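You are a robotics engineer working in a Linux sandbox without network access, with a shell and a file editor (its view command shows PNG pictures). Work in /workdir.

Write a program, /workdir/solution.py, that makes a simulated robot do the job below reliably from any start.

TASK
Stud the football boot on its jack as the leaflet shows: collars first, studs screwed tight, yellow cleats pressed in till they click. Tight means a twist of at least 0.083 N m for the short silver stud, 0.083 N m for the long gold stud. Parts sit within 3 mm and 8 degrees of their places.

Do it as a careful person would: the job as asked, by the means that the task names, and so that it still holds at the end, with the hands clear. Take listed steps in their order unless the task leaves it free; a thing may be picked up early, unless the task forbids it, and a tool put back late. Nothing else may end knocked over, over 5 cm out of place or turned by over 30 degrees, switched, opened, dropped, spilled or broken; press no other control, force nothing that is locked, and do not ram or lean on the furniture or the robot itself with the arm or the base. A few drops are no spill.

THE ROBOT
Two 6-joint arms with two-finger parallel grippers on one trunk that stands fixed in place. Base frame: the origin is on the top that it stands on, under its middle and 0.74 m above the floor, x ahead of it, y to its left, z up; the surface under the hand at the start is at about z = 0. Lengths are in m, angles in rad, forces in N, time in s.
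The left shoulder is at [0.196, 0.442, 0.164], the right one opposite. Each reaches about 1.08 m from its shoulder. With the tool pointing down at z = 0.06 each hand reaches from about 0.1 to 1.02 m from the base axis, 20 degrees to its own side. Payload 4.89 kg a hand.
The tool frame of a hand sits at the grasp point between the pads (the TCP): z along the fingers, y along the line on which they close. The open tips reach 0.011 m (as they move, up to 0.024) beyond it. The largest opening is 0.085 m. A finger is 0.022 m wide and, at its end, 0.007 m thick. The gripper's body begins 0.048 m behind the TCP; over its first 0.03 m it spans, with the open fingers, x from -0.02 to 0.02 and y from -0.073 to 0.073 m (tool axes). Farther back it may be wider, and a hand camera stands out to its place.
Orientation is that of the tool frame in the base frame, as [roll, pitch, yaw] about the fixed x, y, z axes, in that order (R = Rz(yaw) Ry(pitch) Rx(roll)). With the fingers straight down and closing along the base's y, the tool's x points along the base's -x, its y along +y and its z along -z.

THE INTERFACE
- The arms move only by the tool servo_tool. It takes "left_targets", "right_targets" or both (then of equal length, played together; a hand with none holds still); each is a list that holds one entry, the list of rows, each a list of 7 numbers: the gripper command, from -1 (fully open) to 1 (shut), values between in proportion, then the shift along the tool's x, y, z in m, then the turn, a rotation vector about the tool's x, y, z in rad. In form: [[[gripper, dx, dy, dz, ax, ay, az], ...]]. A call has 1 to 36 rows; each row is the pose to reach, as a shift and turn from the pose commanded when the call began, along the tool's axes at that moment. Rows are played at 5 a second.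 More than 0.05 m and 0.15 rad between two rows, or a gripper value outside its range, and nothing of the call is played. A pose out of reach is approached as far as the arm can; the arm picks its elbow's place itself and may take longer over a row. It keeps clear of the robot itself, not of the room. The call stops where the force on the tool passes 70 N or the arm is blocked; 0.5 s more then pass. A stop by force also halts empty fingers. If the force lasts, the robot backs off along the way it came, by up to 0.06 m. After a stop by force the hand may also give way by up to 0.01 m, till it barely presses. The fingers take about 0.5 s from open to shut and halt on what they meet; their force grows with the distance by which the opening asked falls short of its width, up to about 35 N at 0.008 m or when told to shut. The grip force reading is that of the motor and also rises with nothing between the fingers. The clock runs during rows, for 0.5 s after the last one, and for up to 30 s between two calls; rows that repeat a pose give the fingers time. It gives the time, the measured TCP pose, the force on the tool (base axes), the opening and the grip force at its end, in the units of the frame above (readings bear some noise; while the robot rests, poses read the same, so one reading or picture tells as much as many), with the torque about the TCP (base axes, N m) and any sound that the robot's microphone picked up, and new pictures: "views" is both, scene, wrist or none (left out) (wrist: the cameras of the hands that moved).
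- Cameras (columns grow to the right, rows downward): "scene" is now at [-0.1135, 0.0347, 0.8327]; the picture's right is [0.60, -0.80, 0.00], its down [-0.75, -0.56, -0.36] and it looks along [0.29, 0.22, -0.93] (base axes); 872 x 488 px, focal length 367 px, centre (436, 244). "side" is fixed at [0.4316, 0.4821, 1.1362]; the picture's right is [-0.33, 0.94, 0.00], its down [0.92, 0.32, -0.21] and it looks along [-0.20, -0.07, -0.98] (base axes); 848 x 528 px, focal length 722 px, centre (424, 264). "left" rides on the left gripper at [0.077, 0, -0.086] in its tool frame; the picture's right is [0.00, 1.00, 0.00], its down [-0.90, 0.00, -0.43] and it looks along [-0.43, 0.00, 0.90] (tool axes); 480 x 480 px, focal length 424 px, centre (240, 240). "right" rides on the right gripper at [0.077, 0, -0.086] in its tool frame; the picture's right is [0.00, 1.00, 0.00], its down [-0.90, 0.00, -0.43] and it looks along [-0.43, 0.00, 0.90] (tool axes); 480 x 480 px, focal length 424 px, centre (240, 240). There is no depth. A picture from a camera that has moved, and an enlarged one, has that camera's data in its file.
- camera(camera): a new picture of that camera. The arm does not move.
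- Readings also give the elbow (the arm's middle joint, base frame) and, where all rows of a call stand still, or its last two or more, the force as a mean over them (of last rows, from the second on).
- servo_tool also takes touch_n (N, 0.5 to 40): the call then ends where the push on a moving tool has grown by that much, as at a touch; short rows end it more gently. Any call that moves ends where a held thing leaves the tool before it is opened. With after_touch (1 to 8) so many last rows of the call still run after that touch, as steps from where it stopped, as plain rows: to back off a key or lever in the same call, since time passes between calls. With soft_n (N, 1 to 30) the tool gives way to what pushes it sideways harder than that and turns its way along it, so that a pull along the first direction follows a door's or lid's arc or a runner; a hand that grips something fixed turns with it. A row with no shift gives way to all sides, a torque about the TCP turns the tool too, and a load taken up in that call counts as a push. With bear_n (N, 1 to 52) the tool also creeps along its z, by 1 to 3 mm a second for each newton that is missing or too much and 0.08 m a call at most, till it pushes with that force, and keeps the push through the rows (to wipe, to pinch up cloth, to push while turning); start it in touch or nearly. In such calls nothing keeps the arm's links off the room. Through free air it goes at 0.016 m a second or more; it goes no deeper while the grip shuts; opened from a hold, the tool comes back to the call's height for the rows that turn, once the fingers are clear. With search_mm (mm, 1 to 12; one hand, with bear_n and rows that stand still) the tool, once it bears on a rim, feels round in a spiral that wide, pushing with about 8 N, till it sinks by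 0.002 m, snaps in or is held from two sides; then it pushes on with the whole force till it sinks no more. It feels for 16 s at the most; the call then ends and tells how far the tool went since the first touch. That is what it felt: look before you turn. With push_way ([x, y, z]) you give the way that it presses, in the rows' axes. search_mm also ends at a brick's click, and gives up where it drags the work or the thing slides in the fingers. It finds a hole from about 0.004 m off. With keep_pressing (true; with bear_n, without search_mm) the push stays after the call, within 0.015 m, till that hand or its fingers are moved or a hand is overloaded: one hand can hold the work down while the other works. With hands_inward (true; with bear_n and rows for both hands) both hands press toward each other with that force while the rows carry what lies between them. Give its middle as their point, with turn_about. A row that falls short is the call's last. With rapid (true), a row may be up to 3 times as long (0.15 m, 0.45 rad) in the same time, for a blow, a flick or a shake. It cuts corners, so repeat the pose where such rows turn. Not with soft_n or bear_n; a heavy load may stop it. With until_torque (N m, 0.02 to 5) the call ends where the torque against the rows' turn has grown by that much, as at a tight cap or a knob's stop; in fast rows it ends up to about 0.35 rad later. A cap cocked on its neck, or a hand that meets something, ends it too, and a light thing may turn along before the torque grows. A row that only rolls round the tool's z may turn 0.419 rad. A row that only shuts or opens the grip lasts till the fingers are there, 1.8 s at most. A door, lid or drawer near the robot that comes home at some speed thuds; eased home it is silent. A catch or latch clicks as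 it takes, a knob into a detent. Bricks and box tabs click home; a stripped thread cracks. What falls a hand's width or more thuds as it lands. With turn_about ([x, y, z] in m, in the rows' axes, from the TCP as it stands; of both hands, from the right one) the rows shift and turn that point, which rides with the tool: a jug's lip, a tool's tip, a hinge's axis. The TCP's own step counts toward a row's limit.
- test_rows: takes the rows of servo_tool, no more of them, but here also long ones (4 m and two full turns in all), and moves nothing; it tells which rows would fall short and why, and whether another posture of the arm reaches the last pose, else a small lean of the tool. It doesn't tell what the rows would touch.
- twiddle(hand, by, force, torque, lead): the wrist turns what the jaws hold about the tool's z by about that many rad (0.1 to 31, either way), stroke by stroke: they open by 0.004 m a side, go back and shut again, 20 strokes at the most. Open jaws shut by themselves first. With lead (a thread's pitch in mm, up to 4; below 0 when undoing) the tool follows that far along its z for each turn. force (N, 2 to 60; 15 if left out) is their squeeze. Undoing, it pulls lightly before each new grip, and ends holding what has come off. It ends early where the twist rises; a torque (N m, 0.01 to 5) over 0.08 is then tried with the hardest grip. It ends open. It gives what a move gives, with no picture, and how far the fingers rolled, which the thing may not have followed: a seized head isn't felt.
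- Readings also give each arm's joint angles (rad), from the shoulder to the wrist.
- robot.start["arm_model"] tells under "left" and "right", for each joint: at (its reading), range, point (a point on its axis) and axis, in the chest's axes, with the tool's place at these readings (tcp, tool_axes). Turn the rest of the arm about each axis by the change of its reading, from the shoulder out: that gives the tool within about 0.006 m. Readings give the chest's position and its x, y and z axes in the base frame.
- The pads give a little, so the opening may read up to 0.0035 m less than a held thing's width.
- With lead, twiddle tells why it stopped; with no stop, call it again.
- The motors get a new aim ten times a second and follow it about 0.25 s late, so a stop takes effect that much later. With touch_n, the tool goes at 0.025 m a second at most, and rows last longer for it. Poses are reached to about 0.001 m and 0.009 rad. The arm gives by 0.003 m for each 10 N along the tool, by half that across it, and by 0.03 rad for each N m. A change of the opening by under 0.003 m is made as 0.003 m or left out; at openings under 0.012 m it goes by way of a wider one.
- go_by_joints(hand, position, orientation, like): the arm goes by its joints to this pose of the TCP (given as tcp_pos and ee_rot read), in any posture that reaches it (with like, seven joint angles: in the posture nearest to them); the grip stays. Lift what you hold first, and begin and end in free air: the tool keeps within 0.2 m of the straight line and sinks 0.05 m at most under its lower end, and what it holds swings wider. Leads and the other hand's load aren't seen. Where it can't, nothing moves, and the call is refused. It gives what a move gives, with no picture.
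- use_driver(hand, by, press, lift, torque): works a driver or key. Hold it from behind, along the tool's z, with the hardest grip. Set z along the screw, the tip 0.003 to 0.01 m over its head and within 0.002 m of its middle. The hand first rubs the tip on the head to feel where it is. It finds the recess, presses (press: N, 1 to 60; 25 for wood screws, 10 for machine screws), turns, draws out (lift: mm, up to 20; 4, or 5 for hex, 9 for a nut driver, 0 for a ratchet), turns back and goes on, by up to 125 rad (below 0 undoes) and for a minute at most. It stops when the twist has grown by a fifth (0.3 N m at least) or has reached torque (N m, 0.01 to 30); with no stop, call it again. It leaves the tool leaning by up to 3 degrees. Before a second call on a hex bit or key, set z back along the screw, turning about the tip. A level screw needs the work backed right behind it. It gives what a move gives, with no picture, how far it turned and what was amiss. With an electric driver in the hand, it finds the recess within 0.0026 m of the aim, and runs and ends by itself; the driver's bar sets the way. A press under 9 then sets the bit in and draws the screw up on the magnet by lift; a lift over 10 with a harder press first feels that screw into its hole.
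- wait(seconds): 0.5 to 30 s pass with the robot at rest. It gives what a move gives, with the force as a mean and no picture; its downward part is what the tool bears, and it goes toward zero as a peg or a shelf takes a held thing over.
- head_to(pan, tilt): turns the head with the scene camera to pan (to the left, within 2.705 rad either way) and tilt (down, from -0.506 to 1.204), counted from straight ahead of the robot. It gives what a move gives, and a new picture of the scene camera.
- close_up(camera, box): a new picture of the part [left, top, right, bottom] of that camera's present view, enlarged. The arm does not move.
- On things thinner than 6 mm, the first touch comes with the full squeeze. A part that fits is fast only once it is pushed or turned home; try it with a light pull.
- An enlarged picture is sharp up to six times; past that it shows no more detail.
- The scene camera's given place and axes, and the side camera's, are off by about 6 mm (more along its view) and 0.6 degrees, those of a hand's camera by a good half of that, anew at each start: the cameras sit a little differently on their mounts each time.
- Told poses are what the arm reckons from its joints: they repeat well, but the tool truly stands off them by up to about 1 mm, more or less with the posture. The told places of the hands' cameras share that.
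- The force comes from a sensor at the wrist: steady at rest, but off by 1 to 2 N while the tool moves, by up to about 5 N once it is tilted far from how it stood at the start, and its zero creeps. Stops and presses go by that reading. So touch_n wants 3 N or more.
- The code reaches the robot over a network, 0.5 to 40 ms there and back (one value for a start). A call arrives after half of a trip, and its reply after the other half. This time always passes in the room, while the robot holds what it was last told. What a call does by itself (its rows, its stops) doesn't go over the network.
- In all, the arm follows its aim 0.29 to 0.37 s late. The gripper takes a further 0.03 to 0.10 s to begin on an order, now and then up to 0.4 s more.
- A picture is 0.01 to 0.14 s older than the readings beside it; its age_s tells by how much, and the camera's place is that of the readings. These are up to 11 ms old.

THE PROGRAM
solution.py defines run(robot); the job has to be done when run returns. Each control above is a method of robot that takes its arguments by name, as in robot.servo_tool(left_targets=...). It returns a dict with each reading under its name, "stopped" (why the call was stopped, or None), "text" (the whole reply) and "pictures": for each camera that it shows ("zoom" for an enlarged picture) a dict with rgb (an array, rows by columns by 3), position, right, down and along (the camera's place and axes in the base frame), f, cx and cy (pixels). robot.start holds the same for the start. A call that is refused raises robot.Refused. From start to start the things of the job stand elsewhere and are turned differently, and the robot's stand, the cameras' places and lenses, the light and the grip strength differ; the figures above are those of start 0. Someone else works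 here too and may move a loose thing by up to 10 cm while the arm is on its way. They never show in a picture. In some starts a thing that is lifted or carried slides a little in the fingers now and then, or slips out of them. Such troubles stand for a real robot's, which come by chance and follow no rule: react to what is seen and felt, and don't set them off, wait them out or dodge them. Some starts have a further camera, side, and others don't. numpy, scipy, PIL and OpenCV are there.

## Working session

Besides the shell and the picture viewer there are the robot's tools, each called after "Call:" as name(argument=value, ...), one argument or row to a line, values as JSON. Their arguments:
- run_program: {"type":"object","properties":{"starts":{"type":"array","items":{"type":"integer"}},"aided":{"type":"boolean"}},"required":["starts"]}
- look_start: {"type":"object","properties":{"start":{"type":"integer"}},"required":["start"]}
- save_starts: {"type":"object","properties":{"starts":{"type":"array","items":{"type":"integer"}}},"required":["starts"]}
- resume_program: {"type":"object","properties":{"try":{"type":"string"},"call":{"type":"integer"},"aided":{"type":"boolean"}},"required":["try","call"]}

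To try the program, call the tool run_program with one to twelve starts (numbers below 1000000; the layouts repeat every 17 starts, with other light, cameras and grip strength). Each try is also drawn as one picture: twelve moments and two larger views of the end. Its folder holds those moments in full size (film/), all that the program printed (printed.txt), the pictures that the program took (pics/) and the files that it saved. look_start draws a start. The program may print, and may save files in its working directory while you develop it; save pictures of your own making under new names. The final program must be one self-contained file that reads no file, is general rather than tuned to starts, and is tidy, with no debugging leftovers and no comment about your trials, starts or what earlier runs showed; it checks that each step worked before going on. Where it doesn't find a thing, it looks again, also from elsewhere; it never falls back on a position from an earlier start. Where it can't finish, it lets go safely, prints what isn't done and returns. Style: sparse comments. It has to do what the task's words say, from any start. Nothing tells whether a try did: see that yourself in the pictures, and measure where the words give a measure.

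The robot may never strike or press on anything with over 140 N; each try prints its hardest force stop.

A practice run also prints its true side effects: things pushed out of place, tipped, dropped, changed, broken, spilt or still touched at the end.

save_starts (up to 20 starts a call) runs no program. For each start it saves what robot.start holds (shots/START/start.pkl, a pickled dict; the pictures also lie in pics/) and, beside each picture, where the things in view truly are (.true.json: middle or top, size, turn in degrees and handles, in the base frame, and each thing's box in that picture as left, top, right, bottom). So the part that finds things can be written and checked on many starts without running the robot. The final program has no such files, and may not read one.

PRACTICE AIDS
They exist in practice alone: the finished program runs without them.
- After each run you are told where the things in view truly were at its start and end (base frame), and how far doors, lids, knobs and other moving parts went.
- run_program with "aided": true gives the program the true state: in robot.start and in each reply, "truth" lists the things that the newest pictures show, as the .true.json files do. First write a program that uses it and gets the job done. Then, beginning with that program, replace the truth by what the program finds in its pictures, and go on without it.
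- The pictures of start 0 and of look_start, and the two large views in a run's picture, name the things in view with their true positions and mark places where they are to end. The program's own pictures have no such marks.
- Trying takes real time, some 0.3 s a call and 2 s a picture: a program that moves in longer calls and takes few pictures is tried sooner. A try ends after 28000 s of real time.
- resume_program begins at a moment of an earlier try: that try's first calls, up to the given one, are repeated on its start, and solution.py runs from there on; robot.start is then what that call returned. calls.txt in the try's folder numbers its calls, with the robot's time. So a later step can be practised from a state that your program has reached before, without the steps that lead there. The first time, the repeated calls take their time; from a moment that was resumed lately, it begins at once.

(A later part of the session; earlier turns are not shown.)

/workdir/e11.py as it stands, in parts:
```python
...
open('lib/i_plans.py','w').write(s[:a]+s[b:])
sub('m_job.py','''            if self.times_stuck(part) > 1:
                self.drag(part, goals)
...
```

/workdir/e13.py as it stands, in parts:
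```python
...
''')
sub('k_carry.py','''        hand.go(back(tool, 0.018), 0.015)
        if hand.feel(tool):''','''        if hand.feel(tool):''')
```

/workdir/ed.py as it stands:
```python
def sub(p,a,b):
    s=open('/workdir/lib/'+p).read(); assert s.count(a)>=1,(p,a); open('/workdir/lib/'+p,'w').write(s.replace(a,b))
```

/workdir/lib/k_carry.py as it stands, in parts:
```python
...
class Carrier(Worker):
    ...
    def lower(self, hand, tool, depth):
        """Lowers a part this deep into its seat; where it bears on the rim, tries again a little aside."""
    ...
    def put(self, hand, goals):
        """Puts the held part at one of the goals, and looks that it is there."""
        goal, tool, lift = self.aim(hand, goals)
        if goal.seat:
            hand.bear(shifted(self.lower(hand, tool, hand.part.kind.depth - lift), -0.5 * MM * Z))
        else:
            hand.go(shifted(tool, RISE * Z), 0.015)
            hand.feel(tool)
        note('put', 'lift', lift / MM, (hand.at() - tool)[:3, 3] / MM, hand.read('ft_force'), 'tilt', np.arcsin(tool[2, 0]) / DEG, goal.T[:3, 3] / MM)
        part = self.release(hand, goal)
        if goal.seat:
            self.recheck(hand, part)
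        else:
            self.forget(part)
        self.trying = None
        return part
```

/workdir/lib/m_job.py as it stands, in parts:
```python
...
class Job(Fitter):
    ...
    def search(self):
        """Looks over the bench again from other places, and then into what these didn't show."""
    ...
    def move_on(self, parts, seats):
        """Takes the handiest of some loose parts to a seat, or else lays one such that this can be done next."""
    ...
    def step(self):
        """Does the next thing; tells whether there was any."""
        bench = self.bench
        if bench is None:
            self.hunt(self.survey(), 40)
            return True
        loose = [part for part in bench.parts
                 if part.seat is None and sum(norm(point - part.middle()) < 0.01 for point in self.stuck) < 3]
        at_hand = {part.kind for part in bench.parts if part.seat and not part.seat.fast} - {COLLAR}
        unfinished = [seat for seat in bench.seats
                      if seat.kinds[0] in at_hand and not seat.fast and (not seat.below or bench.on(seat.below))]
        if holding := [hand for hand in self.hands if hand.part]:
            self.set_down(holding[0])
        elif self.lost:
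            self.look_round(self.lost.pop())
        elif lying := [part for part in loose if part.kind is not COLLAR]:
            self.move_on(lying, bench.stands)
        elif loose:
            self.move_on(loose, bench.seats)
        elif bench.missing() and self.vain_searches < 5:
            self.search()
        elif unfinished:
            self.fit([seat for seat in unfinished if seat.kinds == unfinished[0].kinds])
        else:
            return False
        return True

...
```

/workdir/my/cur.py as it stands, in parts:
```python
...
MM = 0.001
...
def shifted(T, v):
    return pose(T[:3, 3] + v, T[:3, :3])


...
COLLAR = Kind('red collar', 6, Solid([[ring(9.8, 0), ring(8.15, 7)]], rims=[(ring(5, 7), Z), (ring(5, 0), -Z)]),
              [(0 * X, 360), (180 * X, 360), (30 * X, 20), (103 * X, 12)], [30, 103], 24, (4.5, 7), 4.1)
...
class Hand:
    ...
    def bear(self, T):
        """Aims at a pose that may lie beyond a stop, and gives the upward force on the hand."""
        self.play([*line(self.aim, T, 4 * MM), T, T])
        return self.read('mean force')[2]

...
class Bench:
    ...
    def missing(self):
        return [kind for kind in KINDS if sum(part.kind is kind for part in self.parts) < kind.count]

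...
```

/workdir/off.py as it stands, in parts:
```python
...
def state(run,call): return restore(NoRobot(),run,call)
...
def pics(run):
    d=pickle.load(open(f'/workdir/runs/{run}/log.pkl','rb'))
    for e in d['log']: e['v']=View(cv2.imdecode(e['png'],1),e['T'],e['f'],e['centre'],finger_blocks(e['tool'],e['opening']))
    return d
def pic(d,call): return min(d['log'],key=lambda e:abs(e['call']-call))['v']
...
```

```bash
cd /workdir && cat lib/g_survey.py lib/j_moves.py lib/x_dev.py lib/x_t1.py lib/x_t2.py; cat off.py
```

```text
# ------------------------------------------------------------------ survey

def ground(x_range, y_range, step, z=0.0):
    x, y = np.meshgrid(np.arange(*x_range, step), np.arange(*y_range, step), indexing='ij')
    return np.float32(np.dstack([x, y, np.full(x.shape, z)]))


def visible(view, grid, screens=(), stride=5):
    """Which points of a grid the view shows, judged coarsely and with a margin round the robot."""
    coarse = grid[::stride, ::stride]
    seen = ndimage.binary_erosion(view.sees(coarse.reshape(-1, 3), 3).reshape(coarse.shape[:2]), border_value=1)
    seen[seen] = view.sees(coarse[seen], 3, screens)
    nearest = [np.minimum((np.arange(n) + stride // 2) // stride, m - 1) for n, m in zip(grid.shape, seen.shape)]
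    return seen[np.ix_(*nearest)]


def mosaic(views, grid, measure, screens=()):
    """A measure of the pictures laid on a grid, as a mean over the views that show each point."""
    total, count = 0, 0
    for view in views:
        seen = visible(view, grid, screens)[..., None]
        total, count = total + measure(sample(view.rgb, view.project(grid))) * seen, count + seen
    return total / np.float32(np.maximum(count, 1))


def edge_ways(rgb):
    """Edges as complex numbers: twice their angle, and a strength of 0 to 1."""
    du, dv = gradients(rgb)
    doubled = ((dv + 1j * du) ** 2).sum(-1, keepdims=True)
    return doubled / (abs(doubled) + 0.02 * np.sqrt(abs(doubled)) + 1e-9)


def find_fixture(views, rim, details):
    """The pose of a fixture from the rim of its top face, and how well that shows."""
    step = 2 * MM
    grid = ground(*BENCH, step, rim.points[0, 2])
    field = fft.fft2(ndimage.gaussian_filter(mosaic(views, grid, edge_ways)[..., 0], 1.3))
    found = []
    for yaw in np.arange(0, 360, 3) * DEG:
        R, template = turn(yaw * Z), np.zeros(field.shape, np.complex64)
        np.add.at(template, tuple(np.rint(rim.points @ R.T / step).astype(int).T[:2]),
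                  -(rim.tangents @ R.T @ [1, 1j, 0]) ** 2)
        score = fft.ifft2(field * fft.fft2(template).conj()).real
        found.append((score.max(), pose(grid.reshape(-1, 3)[score.argmax()] * [1, 1, 0], R)))
    starts, fits = [], []
    for _, T in sorted(found, key=lambda f: -f[0]):
        if len(starts) < 5 and all(d > 0.02 or a > 0.3 for d, a in (gap(T, P) for P in starts)):
            starts.append(T)
            near = [v for v in views if v.sees(apply(T, rim.points[::10])).mean() > 0.6]
            sights = [(shape, view) for view in near for shape in (rim, details)]
            T = refine(sights[::2], T, [5 * MM, 5 * MM, 0, 0, 0, 0.05], reaches=(4, 3))
            T = refine(sights, T, [3 * MM, 3 * MM, 0, 0, 0, 0.02], reaches=(3, 2))
            T = refine(sights[1::2], T, [MM, MM, 0, 0, 0, 0.005], reaches=(2, 2))
            fits.append((np.mean([match(shape, T, view) for shape, view in sights] or 0), T))
    return max(fits, key=lambda fit: fit[0])


def relief(view, others):
    """Points on the edges in a picture, placed in space by two neighbouring views."""
    def detail(v):
        grey = tones(v.rgb, 0.8)[..., 0]
        return grey - cv2.GaussianBlur(grey, (0, 0), 2.4)

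    def patch(image):
        return cv2.GaussianBlur(image, (0, 0), 2.0)[v, u]

    mine, theirs = detail(view), [detail(other) for other in others]
    v, u = np.nonzero((abs(mine) > 0.025) & (np.indices(mine.shape).sum(0) % 2 == 0))
    corners, top, energy = np.float32([[0, 0], [479, 0], [0, 479], [479, 479]]), view.eye[2], patch(mine * mine)
    levels = top - 1 / np.linspace(1 / (top + 0.03), 1 / (top - 0.3), 80)
    cost = np.zeros((len(levels), len(u)), np.float32)
    for (k, z), (other, image) in itertools.product(enumerate(levels), zip(others, theirs)):
        H = cv2.getPerspectiveTransform(corners, np.float32(other.project(view.on_level(corners, z))))
        warped = cv2.warpPerspective(image, H, mine.shape, flags=cv2.INTER_LINEAR | cv2.WARP_INVERSE_MAP)
        cost[k] += patch((mine - warped) ** 2) / (energy + patch(warped * warped) + 1e-5) / len(others)
    k = cost[1:-1].argmin(0) + 1
    low, best, high = (cost[k + d, np.arange(len(k))] for d in (-1, 0, 1))
    rival = np.where(abs(np.arange(len(levels))[:, None] - k) > 3, cost, 9).min(0)
    k = k + np.clip(0.5 * (low - high) / np.maximum(low + high - 2 * best, 1e-6), -0.5, 0.5)
    points = view.on_level(np.c_[u, v], np.interp(k, np.arange(len(levels)), levels)[:, None])
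    points = points[(best < 0.15) & (rival > 2 * best + 0.08)]
    return points[view.sees(points)]


def clumps(points, cell, least):
    """Groups of points that hang together."""
    if len(points) < least:
        return []
    index = np.int32((points - points.min(0)) / cell)
    count = np.zeros(index.max(0) + 1, int)
    np.add.at(count, tuple(index.T), 1)
    labels = ndimage.label(count >= 3, np.ones((3, 3, 3)))[0][tuple(index.T)]
    return [points[labels == k] for k in np.flatnonzero(np.bincount(labels) >= least) if k]


def leaflet_block(points):
    """The tent whose front face runs through most of these points."""
    trios = points[np.random.default_rng(0).integers(len(points), size=(150, 3))]
    normals = unit(np.cross(trios[:, 1] - trios[:, 0], trios[:, 2] - trios[:, 0]) + 1e-12)
    face = points[max((abs((points - a) @ n) < 3 * MM for a, n in zip(trios[:, 0], normals)), key=np.sum)]
    middle = face.mean(0)
    normal = np.linalg.eigh(np.cov(face.T))[1][:, 0]
    normal *= np.sign(normal[2])
    if not 0.15 < normal[2] < 0.6:
        return None
    T = pose(middle * [1, 1, 0], turn(np.arctan2(normal[1], normal[0]) * Z))
    face = apply(inverse(T), points[abs((points - middle) @ normal) < 6 * MM])
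    slope, top = normal[2] / norm(normal[:2]), max(LEAFLET_HEIGHT, np.quantile(face[:, 2], 0.99))
    ridge = slope * (middle[2] - top)
    section = [(slope * middle[2], 0), (ridge, top), (min(slope * middle[2] - LEAFLET_DEPTH, ridge), 0)]
    return Block([(x, y, z) for x, z in section for y in np.quantile(face[:, 1], (0.002, 0.998))], T, 3 * MM)


def other_things(clouds, known):
    """Blocks for whatever else stands on the bench and for the wall, and low skirts that may take in a part."""
    def outside(points, blocks):
        return points[np.min([b.distance(points) for b in blocks], 0) > 0.012]

    clouds = [outside(cloud[cloud[:, 2] > 0.012], known) for cloud in clouds]
    tall = [c for c in clumps(np.vstack([cloud[cloud[:, 2] > 0.05] for cloud in clouds]), 0.025, 200)
            if np.ptp(c[:, :2], axis=0).max() > 0.1]
    tents = [tent for tent in map(leaflet_block, tall) if tent]
    wall = max([tent.high[0] for tent in tents] or [BENCH[0][1]]) / MM
    tents.append(Block(box((wall, wall + 300), (-1500, 1500), (0, 1500))))
    clouds = [outside(cloud, tents) for cloud in clouds]
    agreed = [cloud[cKDTree(np.vstack(clouds[:i] + clouds[i + 1:])).query(cloud)[0] < 4 * MM]
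              for i, cloud in enumerate(clouds)]
    things = [c for c in clumps(np.vstack(agreed), 0.012, 25) if np.quantile(c[:, 2], 0.7) > 0.019
              and (np.ptp(c[:, :2], axis=0).max() > 0.035 or c[:, 2].max() > 0.045)]
    cores = [c[c[:, 2] > 0.025] for c in things]
    return tents + [Heap(c, 5 * MM) for c in cores if len(c) > 8], [Heap(c, 2 * MM) for c in things]


def fence(y, side):
    """A block for what may stand beyond the part of the bench that was surveyed."""
    return Block([(x, y + far, z) for x, z in ((0.13, 0), (0.25, 0.28), (1, 0.28), (1, 0)) for far in (0, side)])


def part_signs(rgb):
    """How much each place looks like a small bright-edged, a yellow or a red thing."""
    du, dv = gradients(rgb)
    a, b, c = (cv2.GaussianBlur((p * q).sum(-1), (0, 0), 4.5) for p, q in ((du, du), (du, dv), (dv, dv)))
    _, red, yellow = tones(rgb, 3.0).transpose(2, 0, 1)
    red, yellow = (image - cv2.blur(image, (61, 61)) for image in (red, yellow))
    return np.dstack([np.sqrt(abs((a + c) / 2 - np.hypot((a - c) / 2, b))), yellow - red.clip(0), red])


# ------------------------------------------------------ moving and looking

SWEEPS = np.array([0.42, 0.16, -0.1, -0.36])


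class Worker:
    """Both hands, and what they know of the bench."""

    def __init__(self, robot):
        self.hands, self.bench = [Hand(robot, name) for name in ('right', 'left')], None
        self.lost, self.stuck, self.shunned, self.trying = [], [], [], None
        self.troubles = self.vain_searches = self.relays = 0
        self.chance = np.random.default_rng(0)

    def other(self, hand):
        return self.hands[hand is self.hands[0]]

    def blocks(self, hand, *without):
        """What a hand has to keep clear of, with the other one parked."""
        if self.bench:
            known = self.bench.blocks(hand.part, *without)
        else:
            balls = arm_balls(hand.name, joints(hand.name, [hand.aim]), hand.balls())[0]
            wall = max(0.62, (balls[:, 0] + balls[:, 3]).max() + MM) / MM
            known = [*TRUNK, Block(box((100, 900), (-900, 900), (0, 270))),
                     Block(box((wall, 999), (-900, 900), (0, 1500)))]
        return [TABLE, *known, *PARKED[self.other(hand).name]]

    def reach(self, hand, T, blocks):
        def way(A, B):
            return route(hand.name, A, B, hand.balls(), blocks)

        if poses := way(hand.aim, T):
            return hand.move(poses)
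        for via in (PARK[hand.name], *[pose((0.36, T[1, 3], 0.4), down(yaw)) for yaw in (0, 1.5, -1.5, 3)]):
            if arm_room(hand.name, [via], hand.balls(), blocks)[0] > 0.02 and (
                    last := way(via, T)) and (first := way(hand.aim, via)):
                return hand.move(first + last)
        raise Trouble('no free way')

    def park(self, hand):
        other = self.other(hand)
        if gap(hand.aim, PARK[hand.name])[0] > 0.01:
            self.reach(hand, PARK[hand.name], self.blocks(hand) + idle_blocks(other.name, other.aim))

    def travel(self, hand, T, opening=None):
        self.park(self.other(hand))
        if opening is not None and abs(opening - hand.opening) > MM:
            hand.grip(opening)
        self.reach(hand, T, self.blocks(hand))

    def effort(self, hand, tools, haste=1.0):
        """A cost for each tool pose, for the way to it and for being like one that went wrong before."""
        distance, angle = gap(hand.aim, np.array(tools))
        failures = [gap(T, np.array(tools)) for name, T in self.shunned if name == hand.name]
        return haste * (0.6 * distance + 0.12 * angle) + sum(2.0 * (d < 0.03) * (a < 0.3) for d, a in failures)

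    def wide(self, hand):
        view, other = hand.look(), self.other(hand)
        view.screens += [*arm_blocks(hand.name, hand.aim), *arm_blocks(other.name, other.aim), *TRUNK]
        return view

    def sweep(self, ys, xs=(0.2, 0.39), neighbours=2):
        """Pictures from high over these strips of the bench, each with its neighbours from a step aside."""
        views = []
        for k, y in enumerate(ys):
            hand = self.hands[int(y > 0)]
            for x in xs[::(-1) ** k]:
                R = down(0, (22 if x < 0.3 else 7) * DEG)
                T = pose(np.array([x, y, 0.58]) - R @ MOUNT[:3, 3], R)
                self.travel(hand, T, OPEN)
                if hand.mount is MOUNT:
                    hand.calibrate()
                views.append(self.wide(hand))
                for step in (np.sign(0.3 - x) * X, -np.sign(y) * Y)[:neighbours]:
                    hand.go(shifted(T, 0.06 * step))
                    views.append(self.wide(hand))
        return views

    def survey(self):
        """Finds the fixtures and whatever else stands on the bench, and gives the pictures."""
        self.park(self.hands[0])
        self.park(self.hands[1])
        views = self.sweep(SWEEPS + self.chance.uniform(-0.06, 0.06) * bool(self.troubles))
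        fits = [find_fixture(views[::3], *shapes) for shapes in FIXTURES]
        note('fixtures', *[float(q) for q, _ in fits])
        if min(quality for quality, _ in fits) < 0.6:
            self.troubles += 5
            raise Trouble('the holder, the tray or the boot was not found')
        bench = Bench(*[T for _, T in fits])
        ys = [T[1, 3] for _, T in fits]
        if min(ys) - 0.24 < min(SWEEPS):
            views += self.sweep([min(ys) - 0.3])
        clouds = [relief(views[i], views[i + 1:i + 3]) for i in range(0, len(views), 3)]
        bench.others, bench.skirts = other_things(clouds, [*TRUNK, *bench.fixtures])
        bench.others += [fence(min(ys) - 0.42, -1), fence(max(ys) + 0.42, 1)]
        self.bench = bench
        return [view for i, view in enumerate(views) if i % 3 != 1]

    def overlook(self, point, distance=0.26, slant=0):
        """Brings a camera to where it has a clear view of a point, at about this slant, and gives its hand."""
        options, rim = [], point + ring(0.012, 0.003, 6)
        screens = [b for b in self.bench.screens() if b.high[2] > point[2] + 0.02]
        for hand in self.hands:
            poses = [hand.aim]
            for yaw, tilt, far in itertools.product(range(-135, 181, 45), (25, 8, -10, 45, 60), (0, 0.14)):
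                R = down(yaw * DEG, tilt * DEG)
                poses.append(pose(point - R @ (MOUNT[:3, 3] + (distance + far) * MOUNT[:3, 2]), R))
            for T in itertools.compress(poses, arm_room(hand.name, poses, hand.balls(), self.blocks(hand))[0] > 0.02):
                camera = T @ MOUNT
                ray = point - camera[:3, 3]
                u, v, depth = ray @ camera[:3, :3]
                if 0.7 < depth / distance < 1.7 and abs(u) < 0.4 * depth and -0.4 < v / depth < 0.02:
                    hidden = np.any([b.hides(rim, camera[:3, 3]) for b in screens], 0).mean()
                    cost = 4 * hidden + norm(ray[:2] / ray[2] - slant) ** 2 + 2 * depth + 0.1 * (T is not hand.aim)
                    options.append((cost + self.effort(hand, [T])[0], hand, T))
        if not options:
            raise Trouble('a place is out of sight')
        _, hand, T = min(options, key=lambda option: option[0])
        if T is not hand.aim:
            self.travel(hand, T)
        return hand

    def inspect(self, spot):
        again = any(norm(blank - spot) < 0.01 for blank in self.bench.blanks)
        hand = self.overlook(spot, slant=0.45 * self.chance.choice(ring(1, 0))[:2] if again else 0)
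        view = hand.zoom(spot, 0.035)
        view.screens += self.bench.screens()
        part = self.bench.identify(view, spot)
        if part and part.kind in self.bench.missing():
            self.bench.add(part)
            note('found', part.kind.name[:7], part.middle() / MM, 'lean', np.arccos(part.T[2, 2].clip(-1, 1)) / DEG, bool(part.seat))
        else:
            self.bench.blanks.append(spot)

    def hunt(self, views, most):
        """Inspects the likeliest spots in these pictures till no part is missing."""
        bench = self.bench
        spots = bench.spots(views)
        for _ in range(most):
            here = self.hands[0].aim if gap(self.hands[0].aim, PARK['right'])[0] > 0.01 else self.hands[1].aim
            spots = [(s, p, kinds) for s, p, kinds in spots if set(kinds) & set(bench.missing())
                     and all(norm((part.middle() - p)[:2]) > 0.01 for part in bench.parts)]
            if not spots:
                break
            spot = max(spots, key=lambda s: min(s[0], 0.9) * 0.5 ** sum(norm(b - s[1]) < 0.01 for b in bench.blanks)
                       / (1 + norm((s[1] - here[:3, 3])[:2])))[1]
            spots = [s for s in spots if norm(s[1] - spot) > 0.008]
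            try:
                self.inspect(spot)
            except Trouble:
                bench.blanks.append(spot)

import pickle, time, os, sys, traceback
np.set_printoptions(precision=4, suppress=True, linewidth=200)
LOG = []; TAG = ['']; LAST_REPLY = [None]; CALLS = [0]; TRACE = []
class Spy:
    def __init__(self, robot): self._r = robot; self.start = robot.start; self.Refused = robot.Refused
    def __getattr__(self, k):
        f = getattr(self._r, k)
        def g(**a):
            CALLS[0] += 1; LAST_REPLY[0] = r = f(**a)
            TRACE.append(dict(n=CALLS[0], name=k, args=a, reply={q: v for q, v in r.items() if q not in ('pictures', 'truth')}, tag=TAG[0])); return r
        return g
_init = Hand.__init__
def init(self, robot, name): _init(self, robot if isinstance(robot, Spy) else Spy(robot), name)
Hand.__init__ = init
_look = Hand.look
def look(self, box=None):
    v = _look(self, box)
    LOG.append(dict(tag=TAG[0], hand=self.name, png=cv2.imencode('.png', v.rgb)[1], T=v.T, f=v.f, centre=v.centre, tool=self.at(), mount=self.mount,
                    opening=self.width(), box=box, t=self.reading['time'], call=CALLS[0], truth=LAST_REPLY[0].get('truth')))
    return v
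Hand.look = look
def dump(**k):
    pickle.dump(dict(log=[{**e, 'view': None, 'screens': []} for e in LOG], trace=TRACE, **k), open('log.pkl', 'wb'))
_play = Hand.play
def play(self, poses, openings=None, **o):
    start = self.aim; n = len(TRACE)
    r = _play(self, poses, openings, **o)
    TRACE[n].update(start=start, poses=poses, result=r, hand=self.name)
    return r
Hand.play = play

def note(*a):
    line = ' '.join(x if isinstance(x, str) else np.array2string(np.round(x, 1), separator=',').replace(' ', '') if isinstance(x, np.ndarray) else '%.2f' % x if isinstance(x, float) else str(x) for x in a)
    with open('notes.txt', 'a') as f: f.write('%d %s\n' % (CALLS[0], line))
class Pk(pickle.Pickler):
    def persistent_id(self, o):
        if isinstance(o, Spy): return 'ROBOT'
        return NAMES.get(id(o))
class Uk(pickle.Unpickler):
    def persistent_load(self, k): return self.robot if k == 'ROBOT' else GLOBALS[k]
INSERT = BORE
GLOBALS = globals()
NAMES = {id(v): k for k, v in list(GLOBALS.items()) if k != "INSERT" if isinstance(v, (Kind, Outline, Solid)) or k == 'MOUNT' or isinstance(v, type) and v.__module__ == Hand.__module__}
def save(job, label=''):
    keep = [h.reading for h in job.hands]
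    for h in job.hands: h.reading = {k: v for k, v in h.reading.items() if k not in ('pictures', 'truth')}
    with open('state_%d.pkl' % CALLS[0], 'wb') as f: Pk(f).dump(job)
    note('STATE', label, 't', float(max(h.reading['time'] for h in job.hands)), 'MB', rss())
def restore(robot, run, call):
    u = Uk(open('/workdir/runs/%s/state_%d.pkl' % (run, call), 'rb')); u.robot = Spy(robot); CALLS[0] = call
    job = u.load(); job.__dict__.setdefault('stuck', []); job.__dict__.setdefault('vain_searches', 0); job.__dict__.setdefault('relays', 0)
    return job
def truth(job, word=''):
    return [(x['centre'], x['yaw'], x['tilt']) for x in LAST_REPLY[0].get('truth', []) if word in x['name']]
import resource
def rss(): return resource.getrusage(resource.RUSAGE_SELF).ru_maxrss // 1024

import traceback
def run(robot):
    job = Job(robot)
    try:
        job.work()
    except Exception:
        traceback.print_exc()
    print('troubles', job.troubles, 'calls', CALLS[0]); dump()

import traceback
def run(robot):
    job = restore(robot, RUN, CALL); job.stuck = []; job.troubles = 0
    for h in job.hands: h.reading = robot.start
    try:
        for _ in range(STEPS):
            save(job)
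            try:
                if not job.step(): break
            except Trouble as t:
                note('TROUBLE', str(t)[:90]); job.recover()
    except Exception:
        traceback.print_exc()
    dump()
RUN, CALL, STEPS = '037_start75', 798, 6
import sys,pickle,time,mk
open('/workdir/my/cur.py','w').write(mk.lib()+open('/workdir/lib/x_dev.py').read())
sys.path.insert(0,'/workdir/my')
import cur
from cur import *
cur.note=lambda *a:None
class NoRobot:
    start={}; Refused=KeyError
cur.INSERT=cur.BORE
def state(run,call): return restore(NoRobot(),run,call)
def names(job,hand):
    b=job.bench; N={id(TABLE):'table'}
    for n,L in (('trunk',TRUNK),('fix',b.fixtures),('other',b.others),('parked',PARKED[job.other(hand).name])):
        for i,x in enumerate(L): N[id(x)]=f'{n}{i}'
    return N
def why(job,hand,T,opening,part=None):
    N=names(job,hand); tool=gripper_balls(opening); q=joints(hand.name,[T])
    if joint_room(q)[0]<0: return 'joint '+str(q[0].round(1))
    B=arm_balls(hand.name,q,tool)[0]; out=[]
    B=B[:-2]
    for k in job.blocks(hand,part):
        d=k.distance(B[:,:3])-B[:,3]
        if d.min()<.0035: out.append('%s:b%d:%.0f'%(N.get(id(k),'part'),d.argmin(),d.min()/MM))
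    own=arm_room(hand.name,[T],tool,[])[0][0]
    return ' '.join(out)+(' own%.0f'%(own/MM) if own<.004 else '')
def pics(run):
    d=pickle.load(open(f'/workdir/runs/{run}/log.pkl','rb'))
    for e in d['log']: e['v']=View(cv2.imdecode(e['png'],1),e['T'],e['f'],e['centre'],finger_blocks(e['tool'],e['opening']))
    return d
def pic(d,call): return min(d['log'],key=lambda e:abs(e['call']-call))['v']
def idn(job,d,c,spot):
    b=job.bench; view=pic(d,c); view.screens+=b.screens()
    for kind in KINDS:
        seats=[s for s in b.stands+b.seats if kind in s.kinds and kind is not COLLAR and norm(s.T[:3,3]-spot)<.02]
        for seat in (None,*seats):
            poses=[kind.laid(R,b.below(spot)) for R in kind.rests]
            if seat: poses=[shifted(T,3*MM*Z*bool(seat.below)) for T in seat.poses()[:4]]
            part=Part(kind,locate(kind.shape,poses,view,.002 if seat else .011,kind.spread)[1],seat)
            print(c,kind.name[:8],bool(seat),part.shows(view),kind in STUDS and part.like_stud(view),np.round(getattr(part,'stat',0),2),(part.T[:3,3]/MM).round(1),part.T[2,2].round(2),round(evidence(kind.shape,part.T,view.around(spot,.035,.3*MM)),1))
```

```bash
cd /workdir && ls runs | tail -8; grep -v STATE runs/041_start116/notes.txt | sed -n 1,90p | cut -c1-170
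```

```text
040_start110
040_start111
041_start111
041_start112
041_start113
041_start114
041_start115
041_start116
61 fixtures 0.79 0.82 0.88
69 found short s [86.,-192.4,6.5] lean 90.00 False
71 found short s [141.8,34.1,6.5] lean 90.00 False
73 found short s [246.,40.,6.5] lean 90.00 False
75 found long go [351.1,42.1,6.5] lean 90.00 False
76 found yellow  [407.4,12.8,4.3] lean 90.00 False
78 found yellow  [371.5,140.,4.3] lean 90.00 False
80 found long go [202.6,168.8,6.5] lean 90.00 False
85 found red col [235.2,339.9,19.5] lean 0.16 False
87 found red col [249.3,375.5,11.5] lean 0.02 False
89 found red col [295.,389.6,19.5] lean 0.10 False
91 found red col [295.3,439.8,19.5] lean 0.26 False
92 found red col [251.2,419.7,11.5] lean 1.07 False
93 found red col [295.5,339.8,19.5] lean 1.00 False
109 found short s [568.4,-108.3,6.5] lean 90.00 False
109 --- long gold stud [202.6,168.8,6.5] direct 0
113 recheck long go [83.,34.,15.,63.,57.] [-0.1,-0.2,-0.] 0.45
116 pick left cost 4.31 tilt 60.00 w 15.00 14.80 [0.7,-0.9,-0.7]
119 hold 0.82 [-0.2,0.,-0.1] [0.4,-0.4,-0.2] 14.80
119 seat 0.96 [-0.2,-0.2,0.1]
122 probe [0.,0.,0.] 0.47 [0.1,0.4,-0.1]
123 put lift 4.36 [0.1,0.5,-0.5] [-0.6,-0.3,-0.1] tilt -29.46 [235.,-90.,16.1]
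126 recheck long go [85.,28.,9.,60.,49.] [0.2,0.9,-0.] 0.73
126 --- short silver stud [86.,-192.4,6.5] direct 0
130 recheck short s [65.,28.,-0.,7.,2.] [-0.2,0.2,0.] 0.26
133 pick right cost 4.78 tilt 55.00 w 15.00 14.80 [-2.4,1.9,-0.8]
136 hold 0.82 [-0.,-0.1,-0.] [0.4,-1.3,0.5] 14.80
136 seat 0.96 [-0.2,-0.3,-0.1]
139 probe [0.,0.,0.] -0.12 [-0.,-0.1,-0.4]
140 put lift 6.68 [-0.1,-0.2,-0.8] [1.2,2.,1.2] tilt -33.73 [234.8,-140.2,15.9]
143 recheck short s [73.,19.,-3.,3.,0.] [-0.5,0.3,-0.] 0.65
143 --- short silver stud [141.8,34.1,6.5] relay 0
145 recheck short s [64.,29.,-1.,8.,4.] [0.2,0.1,0.] 0.02
148 pick right cost 2.69 tilt 0.00 w 15.00 14.80 [-0.4,0.5,0.8]
152 put lift 0.00 [-0.7,-0.4,-0.1] [0.,0.,1.8] tilt 0.11 [315.9,-68.8,22.5]
156 found short s [315.3,-69.8,22.5] lean 90.00 False
156 --- short silver stud [315.3,-69.8,22.5] direct 0
159 recheck short s [14.,3.,-9.,-2.,-2.] [0.8,4.6,-0.] 2.35
159 TROUBLE a short silver stud is not where it should be
170 --- short silver stud [246.,40.,6.5] relay 0
172 recheck short s [68.,26.,-1.,7.,1.] [0.3,0.3,0.] 0.09
175 pick right cost 5.07 tilt 45.00 w 15.00 14.80 [1.3,1.8,1.8]
180 put lift 0.00 [-0.1,-0.1,-0.] [-2.7,-0.7,2.6] tilt 44.92 [272.6,-154.9,22.5]
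184 found short s [273.1,-155.2,22.5] lean 90.00 False
184 --- short silver stud [273.1,-155.2,22.5] direct 0
187 recheck short s [71.,29.,-2.,5.,2.] [-0.2,-0.,0.] 1.41
190 pick right cost 4.39 tilt 60.00 w 15.00 14.80 [0.1,3.1,0.8]
193 hold 0.77 [0.1,0.1,0.] [-0.8,-0.8,0.3] 14.80
193 seat 0.95 [-0.2,-0.,-0.2]
196 probe [0.,0.,0.] -0.72 [-0.2,-0.1,-0.2]
197 put lift 6.27 [-0.2,0.2,-0.4] [-2.4,-0.3,-0.2] tilt -29.26 [294.8,-140.1,15.8]
200 recheck short s [66.,22.,-3.,3.,-2.] [0.1,0.2,-0.] 0.58
200 --- long gold stud [351.1,42.1,6.5] relay 0
202 recheck long go [88.,34.,3.,54.,15.] [0.,-0.,-0.] 0.21
205 pick right cost 4.48 tilt 30.00 w 15.00 14.80 [0.6,1.6,0.5]
210 put lift 0.00 [-0.6,-0.4,0.1] [-1.7,-0.6,1.2] tilt 30.02 [270.5,-67.9,22.5]
214 found long go [273.1,-69.4,22.5] lean 90.00 False
214 --- long gold stud [273.1,-69.4,22.5] direct 0
217 recheck long go [84.,33.,12.,62.,49.] [-0.2,-0.1,-0.] 0.21
220 pick right cost 3.95 tilt 60.00 w 15.00 14.80 [0.6,2.8,1.1]
223 hold 0.85 [-0.,0.,-0.] [0.2,-0.4,1.1] 14.80
223 seat 0.95 [-0.,0.2,-0.]
226 probe [0.,0.,0.] -0.15 [-0.6,-0.,-0.2]
227 put lift 4.35 [-0.7,0.2,-0.5] [-1.6,-0.3,0.8] tilt -29.75 [295.3,-39.8,16.]
230 recheck long go [84.,27.,6.,60.,50.] [-0.8,-0.1,-0.] 0.57
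230 --- yellow cleat [407.4,12.8,4.3] relay 0
234 recheck yellow  [85.,32.,10.,95.,78.] [-0.2,0.3,0.] 0.12
237 pick right cost 4.03 tilt 10.00 w 20.00 20.00 [-1.,0.1,0.7]
242 put lift 0.00 [-0.4,-0.2,-0.3] [0.2,0.4,1.4] tilt 10.08 [357.8,-23.5,20.3]
246 found yellow  [358.7,-26.2,20.3] lean 90.00 False
246 --- yellow cleat [358.7,-26.2,20.3] direct 0
248 recheck yellow  [83.,21.,9.,75.,56.] [0.4,0.,0.] 0.03
251 pick right cost 4.69 tilt 65.00 w 20.00 19.60 [1.2,3.4,2.]
254 hold 0.72 [-0.4,-0.1,-0.3] [-1.4,-1.2,-1.] 19.60
254 seat 0.87 [-0.1,0.1,0.1]
256 TROUBLE the arm was held up
259 put lift 0.83 [-0.2,-0.3,-0.4] [1.2,3.6,2.2] tilt 66.03 [357.5,-23.5,20.3]
263 found yellow  [358.8,-26.2,20.3] lean 90.00 False
263 --- yellow cleat [358.8,-26.2,20.3] direct 0
265 recheck yellow  [81.,20.,9.,75.,56.] [0.1,-0.1,0.] 0.06
268 pick right cost 4.72 tilt 65.00 w 20.00 19.20 [1.4,3.,2.2]
271 hold 0.73 [0.,-0.,0.] [-0.8,-1.7,-0.5] 19.20
271 seat 0.92 [0.1,-0.1,-0.1]
274 probe [0.,0.,0.] 0.06 [-0.6,0.1,-0.4]
275 put lift 3.57 [-0.6,0.1,-0.9] [1.1,1.1,1.5] tilt -23.42 [355.2,-115.3,15.9]
278 recheck yellow  [89.,22.,10.,76.,66.] [0.3,-0.,-0.] 0.55
278 --- yellow cleat [371.5,140.,4.3] relay 0
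282 recheck yellow  [89.,36.,9.,40.,36.] [0.1,-0.,0.] 0.26
285 pick left cost 7.20 tilt 30.00 w 21.10 20.90 [0.2,-1.1,0.1]
289 put lift 0.00 [0.5,0.5,0.] [-0.4,-1.,-0.1] tilt 30.19 [148.8,109.6,4.2]
```

```bash
cd /workdir && grep -v STATE runs/041_start111/notes.txt | awk '$1>=190 && $1<=330' | cut -c1-170
```

```text
190 found yellow  [372.4,-60.3,20.3] lean 90.00 False
190 --- yellow cleat [372.4,-60.3,20.3] direct 0
192 recheck yellow  [83.,23.,11.,54.,51.] [-0.,-0.1,0.] 0.15
195 pick left cost 5.04 tilt 65.00 w 20.00 19.70 [-0.4,-0.4,3.2]
198 hold 0.68 [0.1,0.1,0.1] [1.6,-1.2,1.] 19.70
198 seat 0.92 [0.8,-0.4,-0.4]
201 probe [0.,0.,0.] 0.43 [0.3,0.3,-0.2]
202 put lift 4.29 [0.4,0.3,-0.7] [0.1,-0.2,1.1] tilt -23.71 [455.,-14.4,15.6]
205 recheck yellow  [89.,25.,11.,65.,62.] [0.3,0.2,-0.] 1.21
205 --- long gold stud [465.6,99.8,6.5] relay 0
208 recheck long go [86.,37.,17.,65.,59.] [0.2,-1.4,-0.] 0.31
211 pick left cost 4.85 tilt 24.59 w 27.18 16.80 [0.8,-0.3,3.8]
215 put lift 0.00 [0.6,0.,0.4] [0.4,-0.6,2.7] tilt 24.69 [194.5,164.3,6.5]
219 found long go [193.1,165.8,6.5] lean 90.00 False
219 --- long gold stud [193.1,165.8,6.5] direct 0
222 recheck long go [85.,33.,17.,64.,51.] [0.2,0.2,-0.] 0.20
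225 pick left cost 4.01 tilt 60.00 w 15.00 14.80 [-0.4,-0.5,1.9]
228 hold 0.85 [0.2,0.1,0.2] [-0.2,0.3,-1.6] 14.80
228 seat 0.96 [0.3,-0.2,0.5]
231 probe [0.,0.,0.] 15.07 [0.5,0.5,6.8]
235 probe [-0.9,0.9,0.] 15.00 [0.7,-0.1,6.8]
239 probe [0.9,-0.9,0.] 14.85 [0.2,0.5,6.6]
243 probe [0.9,0.9,0.] 15.29 [0.5,0.3,6.7]
248 probe [-0.9,-0.9,0.] 14.74 [1.1,0.6,6.8]
252 probe [-1.9,1.8,0.] 15.67 [0.1,0.1,6.8]
256 probe [1.9,-1.8,0.] 14.57 [-0.,0.7,6.7]
260 probe [-0.,1.8,0.] 15.43 [0.8,0.,6.7]
264 probe [0.,-1.8,0.] 14.62 [0.9,0.4,6.6]
268 probe [-1.8,-0.,0.] 15.61 [0.6,-0.2,6.8]
272 probe [1.8,0.,0.] 14.93 [0.1,0.,6.7]
276 probe [-2.8,2.7,0.] 15.16 [0.9,0.,6.7]
280 probe [2.8,-2.7,0.] 13.75 [-0.3,0.6,6.6]
281 TROUBLE a part does not go into its seat
284 put lift 0.57 [0.1,0.2,0.3] [0.1,-0.3,2.4] tilt 59.97 [193.1,168.9,6.5]
288 found long go [195.7,170.9,6.5] lean 90.00 False
288 --- long gold stud [195.7,170.9,6.5] direct 0
291 recheck long go [86.,34.,16.,65.,54.] [0.,0.2,-0.] 0.01
294 pick left cost 4.03 tilt 60.00 w 15.00 14.80 [-0.2,-0.8,1.9]
297 hold 0.83 [-0.,0.1,-0.] [-0.2,0.5,-2.1] 14.80
297 seat 0.95 [1.2,-0.8,0.1]
300 probe [0.,0.,0.] -0.20 [0.8,0.2,-0.4]
301 put lift 4.65 [1.,0.,-0.9] [0.7,-0.9,0.4] tilt -30.54 [395.3,-89.7,16.1]
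304 recheck long go [83.,27.,9.,62.,52.] [0.6,-0.1,-0.] 1.54
304 --- short silver stud [339.5,171.4,6.5] relay 0
307 recheck short s [63.,17.,1.,9.,1.] [1.,-1.,0.] 0.38
311 pick left cost 6.03 tilt 40.00 w 19.66 15.90 [3.,-10.7,1.6]
315 put lift 0.00 [0.5,-0.1,0.] [0.5,-0.4,1.8] tilt 39.88 [194.2,-104.,6.5]
319 found short s [194.1,-105.8,6.5] lean 90.00 False
319 --- short silver stud [194.1,-105.8,6.5] direct 0
321 recheck short s [73.,32.,2.,10.,4.] [0.5,-0.,-0.] 0.04
324 pick left cost 4.78 tilt 55.00 w 15.00 14.80 [0.7,-1.,0.2]
327 hold 0.76 [0.2,0.3,0.2] [-1.3,-0.9,-0.7] 14.80
327 seat 0.96 [0.9,-0.3,-0.4]
330 probe [0.,0.,0.] -0.25 [0.2,0.,-0.7]
```

```bash
cd /workdir && cat > dg.py <<'EOF'
from off import *
d=pics('041_start111')
for e in d['log']:
    if 205<=e['call']<=304:
        print(e['call'],e['hand'],[ (x['name'][:14],np.round(np.array(x['centre'])*1000).astype(int).tolist(),x.get('tilt')) for x in e['truth'] if 'centre' in x and any(w in x['name'] for w in ('stud','cleat'))])
for t in d['trace']:
    if 226<=t['n']<=233 or 298<=t['n']<=301:
        r=t['reply']; print(t['n'],t['name'],np.round(np.array(r['left_tcp_pos'])*1000,1),np.round(r['left_ee_rot'],2),r['left_ft_force'],r['left_ft_torque'],r['left_gripper_width'])
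ims=[cv2.resize(pic(d,c).rgb,(480,480)) for c in (222,228,297)]
cv2.imwrite('my/a.png',np.hstack(ims)[...,::-1])
EOF
python3 dg.py; ls runs/041_start111 | head -30
```

```text
205 left [('red stud colla', [355, 395, 12], 0), ('red stud colla', [335, 440, 20], 0), ('red stud colla', [353, 480, 12], 0), ('red stud colla', [395, 390, 20], 0), ('red stud colla', [399, 453, 16], 33), ('red stud colla', [395, 490, 20], 0), ('short silver s', [340, 170, 6], 90), ('short silver s', [335, -90, 16], 0), ('short silver s', [570, -94, 6], 90), ('short silver s', [209, -5, 6], 90), ('long gold stud', [335, -39, 19], 0), ('long gold stud', [466, 98, 6], 90), ('yellow cleat', [455, -65, 19], 0), ('yellow cleat', [455, -15, 19], 0)]
208 left [('red stud colla', [355, 395, 12], 0), ('red stud colla', [335, 440, 20], 0), ('red stud colla', [353, 480, 12], 0), ('red stud colla', [395, 390, 20], 0), ('red stud colla', [399, 453, 16], 33), ('red stud colla', [395, 490, 20], 0), ('short silver s', [340, 170, 6], 90), ('short silver s', [335, -90, 16], 0), ('short silver s', [570, -94, 6], 90), ('short silver s', [209, -5, 6], 90), ('long gold stud', [335, -39, 19], 0), ('long gold stud', [466, 98, 6], 90), ('yellow cleat', [455, -65, 19], 0), ('yellow cleat', [455, -15, 19], 0)]
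219 left [('red stud colla', [355, 395, 12], 0), ('red stud colla', [335, 440, 20], 0), ('red stud colla', [353, 480, 12], 0), ('red stud colla', [395, 390, 20], 0), ('red stud colla', [399, 453, 16], 33), ('red stud colla', [395, 490, 20], 0), ('short silver s', [340, 170, 6], 90), ('short silver s', [335, -90, 16], 0), ('short silver s', [570, -94, 6], 90), ('short silver s', [209, -5, 6], 90), ('long gold stud', [335, -39, 19], 0), ('long gold stud', [193, 166, 6], 90), ('yellow cleat', [455, -65, 19], 0), ('yellow cleat', [455, -15, 19], 0)]
222 left [('red stud colla', [355, 395, 12], 0), ('red stud colla', [335, 440, 20], 0), ('red stud colla', [353, 480, 12], 0), ('red stud colla', [395, 390, 20], 0), ('red stud colla', [399, 453, 16], 33), ('red stud colla', [395, 490, 20], 0), ('short silver s', [340, 170, 6], 90), ('short silver s', [335, -90, 16], 0), ('short silver s', [570, -94, 6], 90), ('short silver s', [209, -5, 6], 90), ('long gold stud', [335, -39, 19], 0), ('long gold stud', [193, 166, 6], 90), ('yellow cleat', [455, -65, 19], 0), ('yellow cleat', [455, -15, 19], 0)]
228 left [('red stud colla', [355, 395, 12], 0), ('red stud colla', [335, 440, 20], 0), ('red stud colla', [353, 480, 12], 0), ('red stud colla', [395, 390, 20], 0), ('red stud colla', [399, 453, 16], 33), ('red stud colla', [395, 490, 20], 0), ('short silver s', [340, 170, 6], 90), ('short silver s', [335, -90, 16], 0), ('short silver s', [570, -94, 6], 90), ('short silver s', [209, -5, 6], 90), ('long gold stud', [335, -39, 19], 0), ('long gold stud', [319, 27, 74], 0), ('yellow cleat', [455, -65, 19], 0), ('yellow cleat', [455, -15, 19], 0)]
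288 left [('red stud colla', [355, 395, 12], 0), ('red stud colla', [335, 440, 20], 0), ('red stud colla', [353, 480, 12], 0), ('red stud colla', [395, 390, 20], 0), ('red stud colla', [399, 453, 16], 33), ('red stud colla', [395, 490, 20], 0), ('short silver s', [340, 170, 6], 90), ('short silver s', [335, -90, 16], 0), ('short silver s', [570, -94, 6], 90), ('short silver s', [209, -5, 6], 90), ('long gold stud', [335, -39, 19], 0), ('long gold stud', [196, 171, 6], 90), ('yellow cleat', [455, -65, 19], 0), ('yellow cleat', [455, -15, 19], 0)]
291 left [('red stud colla', [355, 395, 12], 0), ('red stud colla', [335, 440, 20], 0), ('red stud colla', [353, 480, 12], 0), ('red stud colla', [395, 390, 20], 0), ('red stud colla', [399, 453, 16], 33), ('red stud colla', [395, 490, 20], 0), ('short silver s', [340, 170, 6], 90), ('short silver s', [335, -90, 16], 0), ('short silver s', [570, -94, 6], 90), ('short silver s', [209, -5, 6], 90), ('long gold stud', [335, -39, 19], 0), ('long gold stud', [196, 171, 6], 90), ('yellow cleat', [455, -65, 19], 0), ('yellow cleat', [455, -15, 19], 0)]
297 left [('red stud colla', [355, 395, 12], 0), ('red stud colla', [335, 440, 20], 0), ('red stud colla', [353, 480, 12], 0), ('red stud colla', [395, 390, 20], 0), ('red stud colla', [399, 453, 16], 33), ('red stud colla', [395, 490, 20], 0), ('short silver s', [340, 170, 6], 90), ('short silver s', [335, -90, 16], 0), ('short silver s', [570, -94, 6], 90), ('short silver s', [209, -5, 6], 90), ('long gold stud', [335, -39, 19], 0), ('long gold stud', [406, -70, 74], 0), ('yellow cleat', [455, -65, 19], 0), ('yellow cleat', [455, -15, 19], 0)]
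304 left [('red stud colla', [355, 395, 12], 0), ('red stud colla', [335, 440, 20], 0), ('red stud colla', [353, 480, 12], 0), ('red stud colla', [395, 390, 20], 0), ('red stud colla', [399, 453, 16], 33), ('red stud colla', [395, 490, 20], 0), ('short silver s', [340, 170, 6], 90), ('short silver s', [335, -90, 16], 0), ('short silver s', [570, -94, 6], 90), ('short silver s', [209, -5, 6], 90), ('long gold stud', [335, -39, 19], 0), ('long gold stud', [396, -90, 19], 0), ('yellow cleat', [455, -65, 19], 0), ('yellow cleat', [455, -15, 19], 0)]
226 servo_tool [195.6 145.8  35.2] [ 3.14 -1.05  1.64] [-0.4, -0.1, 1.4] [-0.25, -0.08, -0.01] 0.0148
227 servo_tool [307.8  38.8  95. ] [3.14 0.52 2.36] [0.2, -0.3, -0.6] [0.05, -0.02, 0.03] 0.0148
calls.txt
film
film.png
log.pkl
notes.txt
pics
printed.txt
solution.py
state_0.pkl
state_102.pkl
state_1038.pkl
state_1179.pkl
state_119.pkl
state_130.pkl
state_132.pkl
state_1369.pkl
state_1398.pkl
state_1425.pkl
state_148.pkl
state_160.pkl
state_162.pkl
state_177.pkl
state_188.pkl
state_190.pkl
state_205.pkl
state_217.pkl
state_219.pkl
state_281.pkl
state_286.pkl
state_288.pklTraceback (most recent call last):
  File "/workdir/dg.py", line 8, in <module>
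    r=t['reply']; print(t['n'],t['name'],np.round(np.array(r['left_tcp_pos'])*1000,1),np.round(r['left_ee_rot'],2),r['left_ft_force'],r['left_ft_torque'],r['left_gripper_width'])
                                                           ~^^^^^^^^^^^^^^^^
KeyError: 'left_tcp_pos'
```

```bash
cd /workdir && cat > dg.py <<'EOF'
from off import *
d=pics('041_start111')
for t in d['trace']:
    r=t['reply']
    if (226<=t['n']<=236 or 298<=t['n']<=301) and 'left_tcp_pos' in r:
        print(t['n'],t['name'],np.round(np.array(r['left_tcp_pos'])*1000,1),np.round(r['left_ee_rot'],2),r['left_ft_force'],r['left_ft_torque'],r['left_gripper_width'])
job=state('041_start111',219)
print(job.bench.holder.round(4)); print([ (s.T[:3,3]/MM).round(1).tolist() for s in job.bench.stands])
ims=[cv2.resize(pic(d,c).rgb,(480,480)) for c in (222,228,297)]
cv2.imwrite('my/a.png',np.hstack(ims)[...,::-1])
EOF
python3 dg.py
```

```text
226 servo_tool [195.6 145.8  35.2] [ 3.14 -1.05  1.64] [-0.4, -0.1, 1.4] [-0.25, -0.08, -0.01] 0.0148
227 servo_tool [307.8  38.8  95. ] [3.14 0.52 2.36] [0.2, -0.3, -0.6] [0.05, -0.02, 0.03] 0.0148
229 servo_tool [323.3  22.8  53.8] [3.13 0.52 2.36] [-0.3, 0.5, 2.4] [0.04, -0.01, 0.03] 0.0128
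230 servo_tool [323.3  22.8  53.8] [3.13 0.53 2.36] [-0.3, 0.6, 2.3] [0.02, 0.0, 0.02] 0.0128
231 servo_tool [323.3  22.6  53.7] [3.13 0.53 2.36] [-1.9, 1.3, 17.7] [0.02, -0.02, 0.04] 0.0128
232 servo_tool [323.5  22.4  53.8] [3.13 0.52 2.36] [0.5, -0.2, 2.4] [0.03, 0.02, 0.02] 0.0128
233 servo_tool [322.7  22.6  53.7] [3.13 0.53 2.36] [2.0, -1.0, 2.6] [0.09, 0.07, 0.02] 0.0128
234 servo_tool [322.7  22.7  53.7] [3.13 0.52 2.36] [1.5, -0.9, 2.5] [0.09, 0.03, 0.04] 0.0128
235 servo_tool [322.5  23.   53.7] [3.13 0.54 2.36] [-0.4, -1.0, 17.6] [-0.09, 0.0, 0.0] 0.0128
236 servo_tool [322.4  23.4  53.7] [3.13 0.53 2.36] [0.8, -0.3, 2.1] [0.05, 0.04, 0.01] 0.0128
298 servo_tool [404.4 -74.7  52.4] [3.13 0.53 1.04] [0.9, -0.5, 0.3] [0.1, 0.13, -0.07] 0.0148
299 servo_tool [404.5 -74.6  52.5] [3.13 0.53 1.04] [0.7, -0.6, 0.2] [0.1, 0.11, -0.06] 0.0148
300 servo_tool [404.2 -74.6  46. ] [3.13 0.53 1.04] [0.5, -0.8, 0.1] [0.14, 0.17, -0.11] 0.0148
301 servo_tool [404.4 -74.8  43.1] [3.13 0.53 1.04] [0.7, -0.9, 0.4] [0.14, 0.12, -0.08] 0.0148
[[ 1.      0.0016 -0.      0.3942]
 [-0.0016  1.     -0.     -0.0389]
 [ 0.      0.      1.      0.    ]
 [ 0.      0.      0.      1.    ]]
[[334.1, -88.8, 16.0], [334.2, -38.8, 16.0], [334.3, 11.2, 16.0], [394.1, -88.9, 16.0], [394.2, -38.9, 16.0], [394.3, 11.1, 16.0], [454.2, -64.0, 16.0], [454.3, -14.0, 16.0]]
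```

View /workdir/my/a.png

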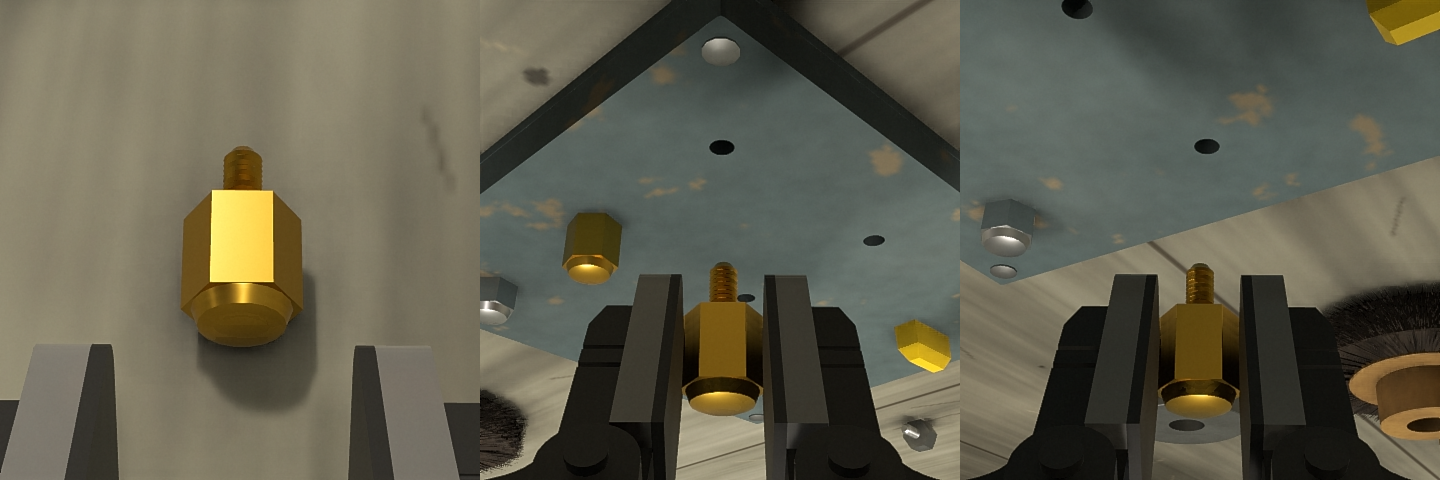

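```bash
cd /workdir && cp -r lib lib_bak_041 && cat > e16.py <<'EOF'
from ed import sub
sub('m_job.py', """        elif lying := [part for part in loose if part.kind is not COLLAR]:
            self.move_on(lying, bench.stands)
        elif loose:
            self.move_on(loose, bench.seats)
        elif bench.missing() and self.vain_searches < 5:
            self.search()
""", """        elif bench.missing() and self.vain_searches < (1 if loose else 5):
            self.search()
        elif lying := [part for part in loose if part.kind is not COLLAR]:
            self.move_on(lying, bench.stands)
        elif loose:
            self.move_on(loose, bench.seats)
""")
sub('k_carry.py', """            hand.bear(shifted(self.lower(hand, tool, hand.part.kind.depth - lift), -0.5 * MM * Z))
""", """            try:
                hand.bear(shifted(self.lower(hand, tool, hand.part.kind.depth - lift), -0.5 * MM * Z))
            except Trouble:
                self.lost.append(goal.T[:3, 3])  # a stray part may lie on the seat
                raise
""")
EOF
python3 e16.py && python3 mk.py x_dev.py x_t1.py && grep -v STATE runs/041_start116/notes.txt | grep -E "TROUBLE|searched|found short" | cut -c1-150
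```

```text
2058 lines
69 found short s [86.,-192.4,6.5] lean 90.00 False
71 found short s [141.8,34.1,6.5] lean 90.00 False
73 found short s [246.,40.,6.5] lean 90.00 False
109 found short s [568.4,-108.3,6.5] lean 90.00 False
156 found short s [315.3,-69.8,22.5] lean 90.00 False
159 TROUBLE a short silver stud is not where it should be
184 found short s [273.1,-155.2,22.5] lean 90.00 False
256 TROUBLE the arm was held up
298 TROUBLE the arm fell short or met something
316 found short s [359.1,-26.1,22.5] lean 90.00 False
359 TROUBLE the arm was held up
378 TROUBLE the arm was held up
411 TROUBLE the arm was held up
607 found short s [418.5,-86.8,11.] lean 180.00 False
607 searched 0
621 found short s [273.9,-112.6,22.5] lean 90.00 False
```

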